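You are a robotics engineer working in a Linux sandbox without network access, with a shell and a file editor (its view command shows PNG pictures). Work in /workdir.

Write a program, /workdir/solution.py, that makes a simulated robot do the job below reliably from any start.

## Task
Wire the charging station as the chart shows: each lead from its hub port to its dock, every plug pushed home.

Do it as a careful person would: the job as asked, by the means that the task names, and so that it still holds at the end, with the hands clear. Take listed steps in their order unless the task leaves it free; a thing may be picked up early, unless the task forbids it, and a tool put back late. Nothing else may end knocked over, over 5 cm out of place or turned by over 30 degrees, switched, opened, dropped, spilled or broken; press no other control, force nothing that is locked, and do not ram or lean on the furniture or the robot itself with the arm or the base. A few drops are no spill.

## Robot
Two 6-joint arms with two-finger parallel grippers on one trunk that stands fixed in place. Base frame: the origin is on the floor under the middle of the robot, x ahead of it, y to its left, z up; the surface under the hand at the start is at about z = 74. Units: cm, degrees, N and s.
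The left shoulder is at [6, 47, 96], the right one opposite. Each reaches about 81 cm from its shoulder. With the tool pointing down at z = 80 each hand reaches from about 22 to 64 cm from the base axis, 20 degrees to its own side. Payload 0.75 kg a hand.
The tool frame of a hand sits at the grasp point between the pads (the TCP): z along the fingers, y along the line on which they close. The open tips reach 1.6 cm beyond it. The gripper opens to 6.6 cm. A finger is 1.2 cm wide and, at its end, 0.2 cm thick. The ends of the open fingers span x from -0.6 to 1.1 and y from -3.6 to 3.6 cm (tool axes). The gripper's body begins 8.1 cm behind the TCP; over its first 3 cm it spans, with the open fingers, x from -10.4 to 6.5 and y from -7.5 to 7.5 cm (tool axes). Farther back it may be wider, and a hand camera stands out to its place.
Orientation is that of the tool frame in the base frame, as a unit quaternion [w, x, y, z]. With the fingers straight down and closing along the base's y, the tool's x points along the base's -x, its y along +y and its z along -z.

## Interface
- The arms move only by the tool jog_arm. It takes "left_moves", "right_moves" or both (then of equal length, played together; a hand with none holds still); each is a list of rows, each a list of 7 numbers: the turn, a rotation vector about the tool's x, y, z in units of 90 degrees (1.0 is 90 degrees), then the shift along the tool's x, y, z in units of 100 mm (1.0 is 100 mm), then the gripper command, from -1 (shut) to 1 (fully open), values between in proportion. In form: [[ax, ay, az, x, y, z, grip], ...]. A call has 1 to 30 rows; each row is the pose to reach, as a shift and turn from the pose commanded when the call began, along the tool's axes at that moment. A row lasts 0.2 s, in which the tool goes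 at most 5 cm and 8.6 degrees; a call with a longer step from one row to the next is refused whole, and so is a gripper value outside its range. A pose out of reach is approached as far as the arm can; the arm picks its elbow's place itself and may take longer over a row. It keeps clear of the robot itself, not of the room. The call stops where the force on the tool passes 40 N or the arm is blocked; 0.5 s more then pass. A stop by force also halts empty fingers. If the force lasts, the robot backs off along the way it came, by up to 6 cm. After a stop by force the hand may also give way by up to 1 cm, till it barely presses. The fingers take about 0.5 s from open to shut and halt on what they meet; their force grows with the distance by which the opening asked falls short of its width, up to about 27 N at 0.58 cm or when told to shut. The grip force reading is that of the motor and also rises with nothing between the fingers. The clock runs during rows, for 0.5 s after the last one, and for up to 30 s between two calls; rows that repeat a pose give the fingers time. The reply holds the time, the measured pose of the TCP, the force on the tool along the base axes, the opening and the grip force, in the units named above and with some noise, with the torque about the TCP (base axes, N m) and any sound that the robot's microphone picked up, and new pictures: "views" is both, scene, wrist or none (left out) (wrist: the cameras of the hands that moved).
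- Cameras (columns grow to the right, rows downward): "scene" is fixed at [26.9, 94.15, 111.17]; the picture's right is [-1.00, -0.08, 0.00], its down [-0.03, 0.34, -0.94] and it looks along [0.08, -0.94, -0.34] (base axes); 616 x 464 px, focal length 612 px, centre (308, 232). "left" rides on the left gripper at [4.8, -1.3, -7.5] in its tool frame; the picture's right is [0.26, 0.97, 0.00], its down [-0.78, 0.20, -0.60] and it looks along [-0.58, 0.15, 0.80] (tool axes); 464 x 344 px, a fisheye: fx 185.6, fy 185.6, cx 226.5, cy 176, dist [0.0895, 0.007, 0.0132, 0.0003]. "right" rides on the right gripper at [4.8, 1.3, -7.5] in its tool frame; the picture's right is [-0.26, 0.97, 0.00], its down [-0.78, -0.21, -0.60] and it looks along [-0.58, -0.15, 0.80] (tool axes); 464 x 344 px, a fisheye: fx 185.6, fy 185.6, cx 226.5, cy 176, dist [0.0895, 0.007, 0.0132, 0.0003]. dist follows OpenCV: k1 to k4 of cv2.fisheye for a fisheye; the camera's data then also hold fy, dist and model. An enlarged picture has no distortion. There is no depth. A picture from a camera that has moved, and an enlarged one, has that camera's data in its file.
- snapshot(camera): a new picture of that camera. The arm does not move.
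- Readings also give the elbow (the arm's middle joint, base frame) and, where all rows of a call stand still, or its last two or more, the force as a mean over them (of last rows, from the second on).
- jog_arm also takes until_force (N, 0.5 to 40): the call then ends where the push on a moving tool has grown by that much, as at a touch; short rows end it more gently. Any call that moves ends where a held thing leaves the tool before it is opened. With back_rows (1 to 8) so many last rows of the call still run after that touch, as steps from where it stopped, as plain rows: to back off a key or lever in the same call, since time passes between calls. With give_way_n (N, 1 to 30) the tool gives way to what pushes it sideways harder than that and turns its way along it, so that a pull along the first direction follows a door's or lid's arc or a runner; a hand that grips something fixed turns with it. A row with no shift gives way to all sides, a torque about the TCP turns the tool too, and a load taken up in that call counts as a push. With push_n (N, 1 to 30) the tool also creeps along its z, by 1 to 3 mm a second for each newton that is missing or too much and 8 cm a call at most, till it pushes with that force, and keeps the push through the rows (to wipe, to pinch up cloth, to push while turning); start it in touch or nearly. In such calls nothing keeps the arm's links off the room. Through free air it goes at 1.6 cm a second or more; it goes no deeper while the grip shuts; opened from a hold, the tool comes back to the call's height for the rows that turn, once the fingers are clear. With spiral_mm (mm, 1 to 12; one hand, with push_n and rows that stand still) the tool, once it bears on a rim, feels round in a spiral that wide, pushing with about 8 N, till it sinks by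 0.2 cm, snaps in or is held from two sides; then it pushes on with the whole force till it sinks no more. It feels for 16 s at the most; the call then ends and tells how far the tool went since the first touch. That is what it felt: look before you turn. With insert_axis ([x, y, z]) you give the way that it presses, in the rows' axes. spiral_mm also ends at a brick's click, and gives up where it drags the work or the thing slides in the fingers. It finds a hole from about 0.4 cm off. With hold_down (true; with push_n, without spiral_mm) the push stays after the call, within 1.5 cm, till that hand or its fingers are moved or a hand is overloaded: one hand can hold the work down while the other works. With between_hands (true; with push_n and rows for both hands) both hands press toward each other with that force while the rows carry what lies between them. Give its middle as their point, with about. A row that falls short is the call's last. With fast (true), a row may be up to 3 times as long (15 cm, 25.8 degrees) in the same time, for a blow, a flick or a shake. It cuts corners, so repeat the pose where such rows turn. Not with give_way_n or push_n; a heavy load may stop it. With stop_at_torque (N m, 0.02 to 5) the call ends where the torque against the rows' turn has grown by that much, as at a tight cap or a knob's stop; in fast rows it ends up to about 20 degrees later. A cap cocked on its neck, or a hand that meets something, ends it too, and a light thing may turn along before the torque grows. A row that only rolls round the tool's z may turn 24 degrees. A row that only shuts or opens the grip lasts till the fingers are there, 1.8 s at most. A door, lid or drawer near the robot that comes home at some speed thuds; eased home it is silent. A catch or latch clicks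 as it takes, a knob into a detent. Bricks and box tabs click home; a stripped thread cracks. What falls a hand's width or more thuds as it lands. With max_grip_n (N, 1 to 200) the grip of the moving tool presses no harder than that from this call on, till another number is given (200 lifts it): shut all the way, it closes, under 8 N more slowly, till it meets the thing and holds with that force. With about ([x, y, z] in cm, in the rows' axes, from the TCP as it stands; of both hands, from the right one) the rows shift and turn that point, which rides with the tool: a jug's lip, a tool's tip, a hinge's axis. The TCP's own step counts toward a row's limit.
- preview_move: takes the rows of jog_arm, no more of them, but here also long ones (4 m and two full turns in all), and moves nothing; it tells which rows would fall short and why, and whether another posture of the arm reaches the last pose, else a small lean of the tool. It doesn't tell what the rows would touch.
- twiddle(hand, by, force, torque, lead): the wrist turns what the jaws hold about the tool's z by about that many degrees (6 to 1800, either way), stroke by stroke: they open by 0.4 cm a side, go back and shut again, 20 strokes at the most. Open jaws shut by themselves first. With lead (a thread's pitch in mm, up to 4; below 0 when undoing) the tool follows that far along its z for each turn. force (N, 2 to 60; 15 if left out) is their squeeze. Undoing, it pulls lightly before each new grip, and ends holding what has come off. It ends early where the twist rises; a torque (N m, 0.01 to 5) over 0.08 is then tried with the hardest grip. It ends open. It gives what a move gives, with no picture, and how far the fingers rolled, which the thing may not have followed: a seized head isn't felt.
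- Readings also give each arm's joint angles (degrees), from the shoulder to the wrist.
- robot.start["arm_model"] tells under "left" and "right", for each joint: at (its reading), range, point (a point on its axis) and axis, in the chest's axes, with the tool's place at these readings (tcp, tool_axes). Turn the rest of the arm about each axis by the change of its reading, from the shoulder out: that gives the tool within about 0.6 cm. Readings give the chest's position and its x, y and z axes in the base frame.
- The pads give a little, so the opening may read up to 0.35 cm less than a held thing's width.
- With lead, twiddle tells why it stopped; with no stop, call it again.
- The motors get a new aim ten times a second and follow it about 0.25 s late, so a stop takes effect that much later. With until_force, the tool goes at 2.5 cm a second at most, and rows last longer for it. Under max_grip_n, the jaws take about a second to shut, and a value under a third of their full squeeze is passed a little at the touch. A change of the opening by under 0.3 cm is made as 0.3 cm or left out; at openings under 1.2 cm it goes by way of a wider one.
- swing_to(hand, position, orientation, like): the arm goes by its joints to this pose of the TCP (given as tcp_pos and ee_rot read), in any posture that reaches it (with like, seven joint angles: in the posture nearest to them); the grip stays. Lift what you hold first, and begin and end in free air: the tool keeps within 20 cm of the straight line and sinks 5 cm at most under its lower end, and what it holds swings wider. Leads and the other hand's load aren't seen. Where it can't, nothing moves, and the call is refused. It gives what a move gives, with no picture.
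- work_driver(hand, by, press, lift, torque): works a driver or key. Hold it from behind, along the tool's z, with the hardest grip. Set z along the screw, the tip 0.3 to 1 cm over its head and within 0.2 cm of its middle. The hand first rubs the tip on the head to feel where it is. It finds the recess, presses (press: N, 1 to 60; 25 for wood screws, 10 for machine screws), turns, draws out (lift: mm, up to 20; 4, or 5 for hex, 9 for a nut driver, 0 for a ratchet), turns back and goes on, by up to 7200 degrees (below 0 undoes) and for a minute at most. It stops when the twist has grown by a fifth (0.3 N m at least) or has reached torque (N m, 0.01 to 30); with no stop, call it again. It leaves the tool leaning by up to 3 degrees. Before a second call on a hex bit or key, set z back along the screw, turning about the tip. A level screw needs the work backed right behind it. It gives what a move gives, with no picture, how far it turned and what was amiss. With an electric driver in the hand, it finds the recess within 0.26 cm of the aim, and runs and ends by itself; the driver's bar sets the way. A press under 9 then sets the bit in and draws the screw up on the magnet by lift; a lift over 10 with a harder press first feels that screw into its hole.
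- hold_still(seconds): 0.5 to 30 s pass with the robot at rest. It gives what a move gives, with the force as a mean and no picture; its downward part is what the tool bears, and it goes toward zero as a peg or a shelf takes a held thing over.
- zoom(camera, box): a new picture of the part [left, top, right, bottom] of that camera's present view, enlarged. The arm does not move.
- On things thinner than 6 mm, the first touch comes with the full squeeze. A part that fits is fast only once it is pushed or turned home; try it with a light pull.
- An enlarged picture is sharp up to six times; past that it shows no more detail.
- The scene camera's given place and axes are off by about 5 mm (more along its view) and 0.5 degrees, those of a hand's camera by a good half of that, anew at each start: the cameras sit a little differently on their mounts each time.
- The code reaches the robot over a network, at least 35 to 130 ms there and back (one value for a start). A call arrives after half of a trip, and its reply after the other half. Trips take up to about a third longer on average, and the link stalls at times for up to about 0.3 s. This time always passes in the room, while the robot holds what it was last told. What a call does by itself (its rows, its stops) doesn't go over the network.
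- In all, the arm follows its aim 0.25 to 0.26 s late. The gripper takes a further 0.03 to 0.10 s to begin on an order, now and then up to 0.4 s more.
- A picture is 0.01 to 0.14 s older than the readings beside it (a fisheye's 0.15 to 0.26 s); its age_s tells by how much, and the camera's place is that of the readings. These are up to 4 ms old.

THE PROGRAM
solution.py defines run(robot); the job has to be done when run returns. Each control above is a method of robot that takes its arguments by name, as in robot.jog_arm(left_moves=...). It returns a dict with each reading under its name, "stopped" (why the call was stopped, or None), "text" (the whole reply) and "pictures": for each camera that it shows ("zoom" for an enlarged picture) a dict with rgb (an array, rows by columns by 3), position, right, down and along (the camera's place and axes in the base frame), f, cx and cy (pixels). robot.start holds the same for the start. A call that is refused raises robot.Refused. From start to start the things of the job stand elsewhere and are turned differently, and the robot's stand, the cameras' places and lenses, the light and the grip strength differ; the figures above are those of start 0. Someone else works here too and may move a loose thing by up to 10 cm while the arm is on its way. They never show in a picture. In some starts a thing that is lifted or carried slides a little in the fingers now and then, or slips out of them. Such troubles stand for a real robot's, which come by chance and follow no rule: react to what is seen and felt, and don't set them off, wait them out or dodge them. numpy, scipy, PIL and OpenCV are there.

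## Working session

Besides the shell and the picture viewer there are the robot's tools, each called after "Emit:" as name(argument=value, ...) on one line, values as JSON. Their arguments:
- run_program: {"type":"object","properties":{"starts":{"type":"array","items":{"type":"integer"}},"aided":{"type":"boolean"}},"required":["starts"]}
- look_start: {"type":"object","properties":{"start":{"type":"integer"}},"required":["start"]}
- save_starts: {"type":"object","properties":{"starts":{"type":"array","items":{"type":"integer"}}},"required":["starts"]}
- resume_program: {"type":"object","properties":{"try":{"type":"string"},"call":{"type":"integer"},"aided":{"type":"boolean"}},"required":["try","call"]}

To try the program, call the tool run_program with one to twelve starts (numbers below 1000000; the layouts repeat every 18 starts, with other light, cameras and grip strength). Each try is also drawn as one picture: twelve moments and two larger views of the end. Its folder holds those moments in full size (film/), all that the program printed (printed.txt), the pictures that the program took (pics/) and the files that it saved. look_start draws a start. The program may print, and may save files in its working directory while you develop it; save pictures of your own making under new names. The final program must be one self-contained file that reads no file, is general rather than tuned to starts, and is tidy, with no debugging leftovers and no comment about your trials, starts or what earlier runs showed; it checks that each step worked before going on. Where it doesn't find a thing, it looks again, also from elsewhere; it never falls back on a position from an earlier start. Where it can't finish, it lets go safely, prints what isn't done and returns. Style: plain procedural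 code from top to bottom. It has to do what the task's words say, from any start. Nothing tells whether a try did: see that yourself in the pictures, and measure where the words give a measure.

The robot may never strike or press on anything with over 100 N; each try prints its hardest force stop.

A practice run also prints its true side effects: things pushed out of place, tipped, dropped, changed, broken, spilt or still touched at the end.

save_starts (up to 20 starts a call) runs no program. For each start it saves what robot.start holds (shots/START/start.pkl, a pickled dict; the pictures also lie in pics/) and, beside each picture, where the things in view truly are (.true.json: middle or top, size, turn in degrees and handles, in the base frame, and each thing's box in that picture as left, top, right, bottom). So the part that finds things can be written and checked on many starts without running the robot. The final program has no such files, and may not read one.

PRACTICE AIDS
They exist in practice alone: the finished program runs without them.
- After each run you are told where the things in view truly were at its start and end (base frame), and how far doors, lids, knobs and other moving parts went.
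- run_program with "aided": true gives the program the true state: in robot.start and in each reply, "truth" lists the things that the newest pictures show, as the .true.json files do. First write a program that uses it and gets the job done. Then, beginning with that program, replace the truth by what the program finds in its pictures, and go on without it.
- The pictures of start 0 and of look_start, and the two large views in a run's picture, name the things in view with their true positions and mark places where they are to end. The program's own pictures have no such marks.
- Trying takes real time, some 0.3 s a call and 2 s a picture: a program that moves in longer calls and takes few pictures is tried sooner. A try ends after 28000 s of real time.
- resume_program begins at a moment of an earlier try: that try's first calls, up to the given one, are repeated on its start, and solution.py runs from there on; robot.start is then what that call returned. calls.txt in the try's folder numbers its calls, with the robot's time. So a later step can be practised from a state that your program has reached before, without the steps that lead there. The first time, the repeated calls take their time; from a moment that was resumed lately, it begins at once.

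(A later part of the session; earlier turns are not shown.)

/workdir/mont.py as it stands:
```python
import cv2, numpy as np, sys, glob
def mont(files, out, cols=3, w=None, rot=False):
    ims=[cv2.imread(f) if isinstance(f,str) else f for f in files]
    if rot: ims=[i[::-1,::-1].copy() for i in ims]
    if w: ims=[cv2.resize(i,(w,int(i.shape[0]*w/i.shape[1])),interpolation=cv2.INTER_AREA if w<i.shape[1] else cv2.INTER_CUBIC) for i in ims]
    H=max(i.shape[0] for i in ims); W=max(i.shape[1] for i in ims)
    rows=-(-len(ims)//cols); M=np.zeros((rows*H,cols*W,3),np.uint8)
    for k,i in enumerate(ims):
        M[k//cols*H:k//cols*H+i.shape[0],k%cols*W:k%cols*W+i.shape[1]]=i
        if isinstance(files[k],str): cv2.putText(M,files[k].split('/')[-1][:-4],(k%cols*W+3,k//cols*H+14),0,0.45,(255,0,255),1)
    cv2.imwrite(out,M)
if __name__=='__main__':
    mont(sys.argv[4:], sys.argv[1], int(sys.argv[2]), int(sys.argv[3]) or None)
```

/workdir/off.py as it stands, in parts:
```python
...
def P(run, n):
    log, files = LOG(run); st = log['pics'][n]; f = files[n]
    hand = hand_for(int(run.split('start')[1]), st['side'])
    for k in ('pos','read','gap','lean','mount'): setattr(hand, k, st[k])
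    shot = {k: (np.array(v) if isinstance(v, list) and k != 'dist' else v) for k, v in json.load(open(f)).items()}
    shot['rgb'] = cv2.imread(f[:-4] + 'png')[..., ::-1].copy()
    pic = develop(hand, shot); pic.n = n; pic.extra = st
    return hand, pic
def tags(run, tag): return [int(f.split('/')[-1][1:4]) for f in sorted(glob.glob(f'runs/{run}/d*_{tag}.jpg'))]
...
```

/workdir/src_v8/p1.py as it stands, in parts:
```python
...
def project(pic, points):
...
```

```bash
cd /workdir && grep '^mount\|^study\|^leans' runs/036_start104/notes.txt; cat > t_m.py <<'EOF'
from off import *
ims=[]
run='036_start104'
for n in (73,74,75,76,77,tags(run,'port')[-2]):
    hand,pic=P(run,n)
    im=(np.clip(pic.raw[...,::-1]/255,0,1)**0.6*255).astype(np.uint8).copy()
    for m,c in ((pic.finger[1],(255,0,0)),(pic.finger[-1],(0,0,255))):
        cv2.drawContours(im,cv2.findContours(m,cv2.RETR_LIST,cv2.CHAIN_APPROX_NONE)[0],-1,c,1)
    cv2.circle(im,tuple(project(pic,pic.extra['port']).astype(int)),4,(0,255,0),1)
    ims.append(im)
mont(ims,'v/a.png',3,464)
EOF
python3 t_m.py
```

```text
mount left [ 0.55 -0.06 -0.33] 1.0
mount right [-0.35 -0.05 -0.05] 1.0
study left wide [49.14 -0.54 76.41] [-1.4 -0.1 -0.5] 0.99 9.9
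study right wide [49.15 -0.08 76.07] [1.1 1.1 0.3] 0.95 11.0
study left barrel [49.22 19.04 76.37] [-1.6 -0.4 -0.3] 0.99 10.0
study left slim [49.53 34.51 76.46] [ 0.6 -1.   0.2] 0.9 10.0
study right slim [ 51.04 -16.64  76.12] [10.8 -5.6  4.7] 0.49 2.1
study right barrel [ 51.68 -16.35  75.84] [12.6 -5.1  8. ] 0.64 4.3
study right slim [ 48.95 -37.41  75.82] [-12.8   3.9  -2.7] 0.85 10.1
leans left [[-1.5, 0.1, 0.3], [-1.5, 0.4, 0.6], [-0.9, 1.4, 0.6]]
leans right [[1.1, -1.1, -0.2], [14.9, 5.1, 0.5], [1.9, 1.4, -1.0]]
```

View /workdir/v/a.png

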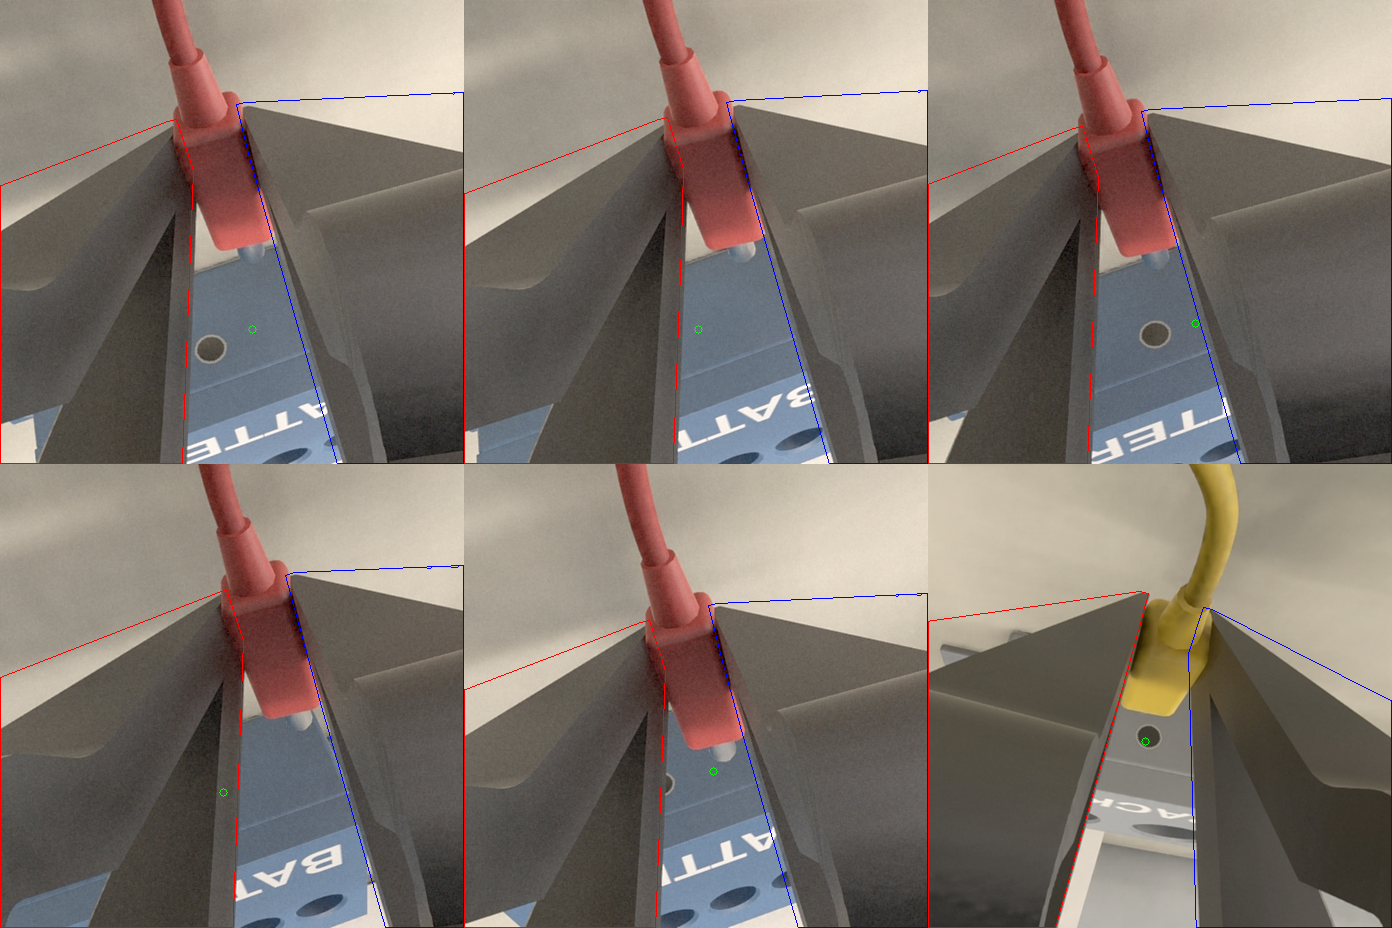

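```bash
cd /workdir && wc -l src/*.py && cat src/p1.py
```

```text
   45 src/debug.py
  364 src/p1.py
  256 src/p2.py
  132 src/p3.py
  176 src/p4.py
  768 src/p5.py
 1741 total
"""Wire the charging station as its chart shows.

The hand cameras find the hub, the docks and the chart. Each plug is then picked off the table,
lined up with its port by eye and pushed home. Lengths are in cm, angles in degrees, forces in N.
"""
from functools import partial
from itertools import product
from types import SimpleNamespace

import cv2
import numpy as np
from scipy.ndimage import gaussian_filter, gaussian_filter1d, map_coordinates
from scipy.optimize import least_squares, linear_sum_assignment
from scipy.spatial.transform import Rotation

TABLE = 74.0
UP = np.array([0.0, 0.0, 1.0])

# The arm: its links, and for each joint the half width of its friction band, the usual offset
# of that band from the command, and its stiffness in N m per degree.
UPPER_ARM, FOREARM, HAND_LENGTH, CRANK = 30.594, 30.0, 20.0, 11.31
FRICTION = np.array([0.15, 0.78, 0.28, 0.22, 0.15, 0.15])
SAG = np.array([0.0, 0.68, 0.0, 0.0, 0.3, 0.0])
STIFFNESS = np.array([1.47, 4.6, 3.8, 1.17, 5.0, 0.15])
LOWEST, HIGHEST = np.array([[-170, -100, 14, -170, -100, -174], [170, 69.7, 175, 170, 125, 174]])
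WAIST_GIVE = 6.9
FULL_GAP = 6.6
GENTLE_GRIP, FULL_GRIP = 8, 200
# A finger in the tool frame, with y counted from its pad: the outline of its tip as the hand
# camera sees it, and its whole hull.
FINGERTIP = np.array([(1.08, 1.03, 0), (0.82, 0.16, 1.6), (0.82, 0, 1.6), (-0.19, 0, 1.6), (-0.75, 0.15, 0)])
FINGER = np.vstack([FINGERTIP, [(-2.7, 0.68, -5.5), (-2.7, 3, -5.5), (2.6, 0.55, -3.9), (2.4, 2.7, -3.7),
                                (3.1, 0.75, -5.5), (3.1, 3, -5.5), (2.7, 0.75, -6.6), (2.7, 3, -6.6)]])
FINGER_POINTS = np.vstack([np.linspace(a, b, 9) for a in FINGERTIP for b in FINGER])

# A plug's frame sits at the front of its body, with x toward the tip. Bodies are length, width
# and height; ports are half width and half height.
BODY = dict(wide=(2.8, 1.7, 1.0), slim=(2.8, 1.3, 0.9), barrel=(2.8, 1.15, 1.15), cable=(1.0, 0.5, 0.5))
BODY.update({kind + ' on edge': (length, height, width) for kind, (length, width, height) in BODY.items() if width > height})
TIP = dict(wide=0.9, slim=0.6, barrel=1.0)
PORT = dict(wide=(0.663, 0.289), slim=(0.48, 0.181), barrel=(0.325, 0.325))
PORT_HEIGHT = 2.4
FACE = 0.1
HUB_PORTS = (6.0, 2.0, -2.0, -6.0)

# For each lead its hue, and the mix of red, green and blue that sets it off from grey.
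HUE = dict(red=356.0, orange=22.0, yellow=48.0, green=142.0)
TINT = dict(red=(1, -0.7, -0.3), orange=(1, -0.3, -0.7), yellow=(0.6, 0.4, -1), green=(-0.8, 1, -0.2))

MOST_TRIES = 14


class Setback(Exception):
    """A step did not work out; the hands are cleared and it may be tried again."""


class OutOfReach(Setback):
    """The arm was not moved, as it would have fallen short."""


# ---------------------------------------------------------------- geometry

def turn(axes, angles):
    return Rotation.from_euler(axes, angles, degrees=True).as_matrix()


def rotvec(R):
    return Rotation.from_matrix(R).as_rotvec(degrees=True)


def from_rotvec(v):
    return Rotation.from_rotvec(v, degrees=True).as_matrix()


def angle_between(R0, R1):
    return np.linalg.norm(rotvec(R0.T @ R1))


def heading_of(R):
    return np.degrees(np.arctan2(R[1, 0], R[0, 0]))


def tool_axes(pitch, heading=0.0):
    """The tool pointing down, with the fingers tipped forward by pitch."""
    return turn('ZY', [heading, 180 - pitch])


def blend(start, end, share):
    (p0, R0), (p1, R1) = start, end
    return p0 + (p1 - p0) * share, R0 @ from_rotvec(rotvec(R0.T @ R1) * share)


def unit(v):
    return v / (np.linalg.norm(v, axis=-1, keepdims=True) + 1e-9)


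def robust(misfit):
    """Misfits made to count for less and less beyond 1."""
    return np.sign(misfit) * np.sqrt(np.log1p(misfit ** 2))


# ---------------------------------------------------------------- arms

def joints_for(hand, p, R):
    wrist = p - HAND_LENGTH * R[:, 2] - hand.shoulder
    elbow = np.arccos(np.clip((wrist @ wrist - UPPER_ARM ** 2 - FOREARM ** 2) / (2 * UPPER_ARM * FOREARM), -1, 1))
    lift = (np.arctan2(np.hypot(wrist[0], wrist[1]), wrist[2])
            - np.arctan2(FOREARM * np.sin(elbow), UPPER_ARM + FOREARM * np.cos(elbow)))
    waist, lift, elbow = np.degrees([np.arctan2(wrist[1], wrist[0]), lift, elbow])
    rest = Rotation.from_matrix(turn('ZY', [waist, lift + elbow]).T @ R).as_euler('ZYZ', degrees=True)
    return np.r_[waist, lift - CRANK, elbow + CRANK, rest]


def pose_for(hand, q):
    forearm = turn('ZY', [q[0], q[1] + q[2]])
    R = forearm @ turn('ZYZ', q[3:])
    upper_arm = turn('ZY', [q[0], q[1] + CRANK])
    return hand.shoulder + UPPER_ARM * upper_arm[:, 2] + FOREARM * forearm[:, 2] + HAND_LENGTH * R[:, 2], R


def leeway(hand, p, R):
    """Roughly how many degrees the arm has left at this read pose before a limit, a straight wrist,
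    or the gripper's body meeting the robot's own platform."""
    q = joints_for(hand, p, R)
    off_platform = p[0] - 9.5 * R[0, 2] + 0.4 * (p[2] - TABLE) - 24.6 - 1.5 * abs(R[0, 1]) - 3 * max(R[0, 0], 0)
    return min(70 - q[1], (q[2] - 20) / 2, 170 - q[2], (120 - abs(q[3])) / 3,
               (q[4] - 10) / 2, (122 - q[4]) / 2, (170 - abs(q[5])) / 2, 3 * off_platform)


def joint_bend(hand, q, force):
    """By how much each joint gives way under a force on the tool."""
    p = pose_for(hand, q)[0]
    levers = np.array([pose_for(hand, q + step)[0] - p for step in 0.01 * np.eye(6)]) / 0.01
    return np.degrees(levers @ force) / 100 / STIFFNESS


def take_reading(hand, reply):
    w, x, y, z = reply[hand.side + '_ee_rot']
    hand.pos = np.array(reply[hand.side + '_tcp_pos'], float)
    hand.read = Rotation.from_quat([x, y, z, w]).as_matrix()
    hand.joints = list(reply[hand.side + '_joint angles'])
    hand.force = np.array(reply[hand.side + '_contact_force'], float)
    hand.gap = reply[hand.side + '_finger_gap']
    hand.squeeze = reply[hand.side + '_gripper_force']  #D


def new_hand(robot, side):
    """The state of one hand. Its tool is truly turned by lean from where it is read, and its
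    camera truly sits off by mount; both are measured from pictures."""
    shoulder = np.add(robot.start['chest position'], robot.start['arm_model'][side]['point'][1])
    hand = SimpleNamespace(robot=robot, side=side, sign=1 if side == 'left' else -1, shoulder=shoulder,
                           opening=FULL_GAP, sag=SAG.copy(), lean=np.eye(3), usual_lean=np.eye(3),
                           mount=np.zeros(3), heard=set())
    hand.perch = np.array([37.0, 29.0 * hand.sign, TABLE + 31])
    take_reading(hand, robot.start)
    hand.aim = hand.pos, hand.read
    hand.lens = robot.start['pictures'][side]
    hand.camera_at = hand.read.T @ (hand.lens['position'] - hand.pos)
    hand.camera_axes = hand.read.T @ axes_of(hand.lens)
    return hand


def true_axes(hand):
    return hand.read @ hand.lean


def play(hand, poses, preview=False, **options):
    """Command these poses one after the other. A stop, or a pose out of reach, raises a Setback."""
    path = [hand.aim]
    for pose in poses:
        last = path[-1]
        count = int(max(np.linalg.norm(pose[0] - last[0]) / 4.8, angle_between(last[1], pose[1]) / 8.3)) + 1
        path += [blend(last, pose, (k + 1) / count) for k in range(count)]
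    for first in range(1, len(path), 30):
        p0, R0 = hand.aim
        part = path[first:first + 30]
        rows = [[*(rotvec(R0.T @ R) / 90), *(R0.T @ (p - p0) / 10), 2 * hand.opening / FULL_GAP - 1] for p, R in part]
        moves = {hand.side + '_moves': np.array(rows).tolist()}
        if preview and 'fall short' in hand.robot.preview_move(**moves)['text']:
            note('   short', hand.robot.preview_move(**moves)['text'][:200], part[-1][0].round(1))  #D
            raise OutOfReach('the arm cannot reach there')
        follow(hand, hand.robot.jog_arm(**moves, **options, views='none'), part[-1])


def follow(hand, reply, aim):
    """Take in what a move toward this aim has reported."""
    take_reading(hand, reply)
    trace(hand, reply)  #D
    hand.heard |= {sound for sound in ('snap', 'pop') if sound in reply['text']}
    hand.aim = aim
    if reply['stopped'] or 'now the measured' in reply['text']:
        hand.aim = hand.pos, hand.read
        raise Setback(reply['stopped'] or 'the arm fell short')


def anchor(hand):
    """Give the present aim in absolute terms, so that errors of the relative moves do not add up."""
    p, R = hand.aim
    x, y, z, w = Rotation.from_matrix(R).as_quat().tolist()
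    follow(hand, hand.robot.swing_to(hand=hand.side, position=p.tolist(), orientation=[w, x, y, z], like=hand.joints), hand.aim)


def path_to(hand, goal, step):
    """Joint angles from here to the goal: along a straight line, unless that would flip the wrist,
    and in steps that are not too long for the tool or for a joint."""
    q = np.array([joints_for(hand, *blend((hand.pos, hand.read), goal, share)) for share in np.linspace(0, 1, 41)])
    if np.abs(np.diff(q, axis=0)).max() > 15 or q[:, 4].min() < min(12, q[0, 4], q[-1, 4]) - 1:
        q = np.linspace(q[0], q[-1], 41)
    least = max(np.linalg.norm(goal[0] - hand.pos) / step, angle_between(hand.read, goal[1]) / 7) / 40
    rows = np.r_[0, np.cumsum(np.maximum((np.abs(np.diff(q, axis=0)) / [6, 6, 7, 12, 12, 12]).max(1), least + 1e-9))]
    marks = np.linspace(0, rows[-1], int(rows[-1]) + 2)
    return np.column_stack([np.interp(marks, rows, angles) for angles in q.T])


def go(hand, p, R, step=3.5, rest=0):
    """Bring the tool to a pose. Each joint is aimed past its friction, whose band is learned on the way."""
    goal = np.asarray(p, float), R @ hand.lean.T
    q = path_to(hand, goal, step)
    way = np.sign(np.diff(q, axis=0))
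    aims = np.where(np.ptp(q, axis=0) < 0.06, joints_for(hand, *hand.aim), q[1:] - hand.sag + way * FRICTION).clip(LOWEST, HIGHEST)
    play(hand, [pose_for(hand, aim) for aim in [*aims] + [aims[-1]] * rest], preview=len(aims) > 4 or leeway(hand, *goal) < 3)
    reached = joints_for(hand, hand.pos, hand.read)
    offset = reached - aims[-1]
    moved = (reached - q[-2]) * way[-1] > 0.15
    hand.sag = np.where(moved, 0.4 * hand.sag + 0.6 * (offset + way[-1] * FRICTION),
                        np.clip(hand.sag, offset - FRICTION, offset + FRICTION)).clip(-2, 2)


def press(hand, p, R, force):
    """Tense the arm at a pose so that the tool presses along this force, as far as the waist allows."""
    R = R @ hand.lean.T
    q = joints_for(hand, p, R)
    way = np.sign(joints_for(hand, p + 0.1 * unit(force), R) - q)
    aim = np.clip(q - hand.sag + way * FRICTION + joint_bend(hand, q, force), LOWEST, HIGHEST)
    waist = joints_for(hand, hand.pos, hand.read)[0]
    aim[0] = np.clip(aim[0], waist - WAIST_GIVE, waist + WAIST_GIVE)
    play(hand, [pose_for(hand, aim)])


def relax(hand):
    play(hand, [pose_for(hand, joints_for(hand, hand.pos, hand.read) - hand.sag)] * 2)


def lower(hand, p, R):
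    """Let the tool down the last bit to a pose in short steps, and stop where it meets something."""
    for height in (0.8, 0.4, 0):
        sag = hand.sag
        go(hand, p + height * UP, R, step=0.5)
        note('      low', height, (hand.pos - p).round(2), hand.force)  #D
        held_up = hand.pos[2] > p[2] + height + 0.15 and hand.force[2] > 6
        if held_up or (height == 0 and hand.force[2] > 3):
            hand.sag = sag
            relax(hand)
            return


def reach_for_view(hand, p, R):
    """Go to a pose and come to rest there for a picture. Tells whether that was within reach."""
    try:
        go(hand, p, R, rest=2)
    except OutOfReach:
        return False
    return True


def set_fingers(hand, opening, force=FULL_GRIP):
    hand.opening = opening
    play(hand, [hand.aim] * 3, max_grip_n=force)


# ---------------------------------------------------------------- cameras

def axes_of(camera):
    u, _, vt = np.linalg.svd(np.column_stack([camera['right'], camera['down'], camera['along']]))
    return u @ vt


def fisheye_radius(angle, dist):
    return angle * np.polyval([*dist[::-1], 1], angle ** 2)


def project(pic, points):
    v = (np.asarray(points, float) - pic.at) @ pic.axes
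    if pic.dist is None:
        scale = 1 / np.maximum(v[..., 2], 0.1)
    else:
        radius = np.hypot(v[..., 0], v[..., 1]) + 1e-9
        scale = fisheye_radius(np.arctan2(radius, v[..., 2]), pic.dist) / radius
    return pic.centre + pic.f * scale[..., None] * v[..., :2]


def rays(pic, pixels):
    v = (np.asarray(pixels, float) - pic.centre) / pic.f
    radius = np.linalg.norm(v, axis=-1, keepdims=True) + 1e-9
    if pic.dist is None:
        angle = np.arctan(radius)
    else:
        angles = np.linspace(0, 1.6, 800)
        angle = np.interp(radius, fisheye_radius(angles, pic.dist), angles)
    return np.concatenate([np.sin(angle) * v / radius, np.cos(angle)], -1) @ pic.axes.T


def sample(image, pixels, outside=0):
    pixels = pixels.astype(np.float32)
    return cv2.remap(image.astype(np.float32), pixels[..., 0], pixels[..., 1], cv2.INTER_LINEAR,
                     borderValue=(outside,) * 3)


def camera_model(hand, lens, at, axes):
    """A camera that is read at this place, put where it truly is."""
    fix = true_axes(hand) @ hand.read.T
    return SimpleNamespace(at=hand.pos + fix @ (at - hand.pos) + true_axes(hand) @ hand.mount, axes=fix @ axes,
                           f=lens['f'], centre=np.array([lens['cx'], lens['cy']]),
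                           dist=lens['dist'] if lens.get('model') == 'fisheye' else None)


def on_finger(points, gap, side):
    return (points + [0, gap / 2, 0]) * [1, side, 1]


def develop(hand, shot):
    """A picture with its true camera, its colours balanced, and masks of the leads and the fingers."""
    pic = camera_model(hand, shot, shot['position'], axes_of(shot))
    pic.raw = shot['rgb'].astype(np.float32)
    some = pic.raw[::4, ::4].reshape(-1, 3)
    grey = some[(some.max(1) > 70) & (some.max(1) < 250) & (np.ptp(some, axis=1) < 0.3 * some.max(1))]
    cast = np.median(grey / grey.mean(1, keepdims=True), 0) if len(grey) > 100 else np.ones(3, np.float32)
    pic.rgb = pic.raw / cast
    hue, saturation, value = cv2.split(cv2.cvtColor(cv2.GaussianBlur(pic.rgb, (0, 0), 0.8) / 255, cv2.COLOR_RGB2HSV))
    chroma = saturation * value
    apart = {colour: np.abs((hue - h + 180) % 360 - 180) for colour, h in HUE.items()}
    nearest = np.min(list(apart.values()), 0)
    pic.lead, pic.strength = {}, {}
    for colour in HUE:
        mask = (apart[colour] <= nearest) & (nearest < 35) & (chroma > 0.035)
        vivid = chroma[mask & (saturation > 0.4) & (chroma > 0.08)]
        usual = np.percentile(vivid, 75) if len(vivid) > 30 else 0.4
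        pic.strength[colour] = mask * (saturation + chroma / usual)
        pic.lead[colour] = (pic.strength[colour] > 0.82) & (saturation > 0.2)
    pic.finger = {}
    for side in (-1, 1):
        corners = project(pic, hand.pos + on_finger(FINGER, hand.gap, side) @ true_axes(hand).T)
        pic.finger[side] = np.zeros(hue.shape, np.uint8)
        cv2.fillConvexPoly(pic.finger[side], cv2.convexHull(corners.clip(-5000, 5000).astype(np.int32)), 1)
    leads = (np.any(list(pic.lead.values()), 0) & (chroma > 0.18)).astype(np.uint8)
    leads = cv2.morphologyEx(leads, cv2.MORPH_OPEN, np.ones((3, 3), np.uint8))
    pic.hidden = cv2.dilate(leads | pic.finger[-1] | pic.finger[1], np.ones((7, 7), np.uint8))
    keep(hand, shot, pic)  #D
    return pic


def wide_view(hand):
    return develop(hand, hand.robot.snapshot(camera=hand.side)['pictures'][hand.side])


def close_view(hand, size, *points):
    """An enlarged picture of a square of that many pixels, centred on these points."""
    camera = camera_model(hand, hand.lens, hand.pos + hand.read @ hand.camera_at, hand.read @ hand.camera_axes)
    limit = np.array(hand.lens['rgb'].shape[1::-1]) - size
    corner = np.clip(project(camera, points).mean(0) - size / 2, 0, limit)
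    reply = hand.robot.zoom(camera=hand.side, box=np.r_[corner, corner + size].tolist())
    return develop(hand, reply['pictures']['zoom'])
```

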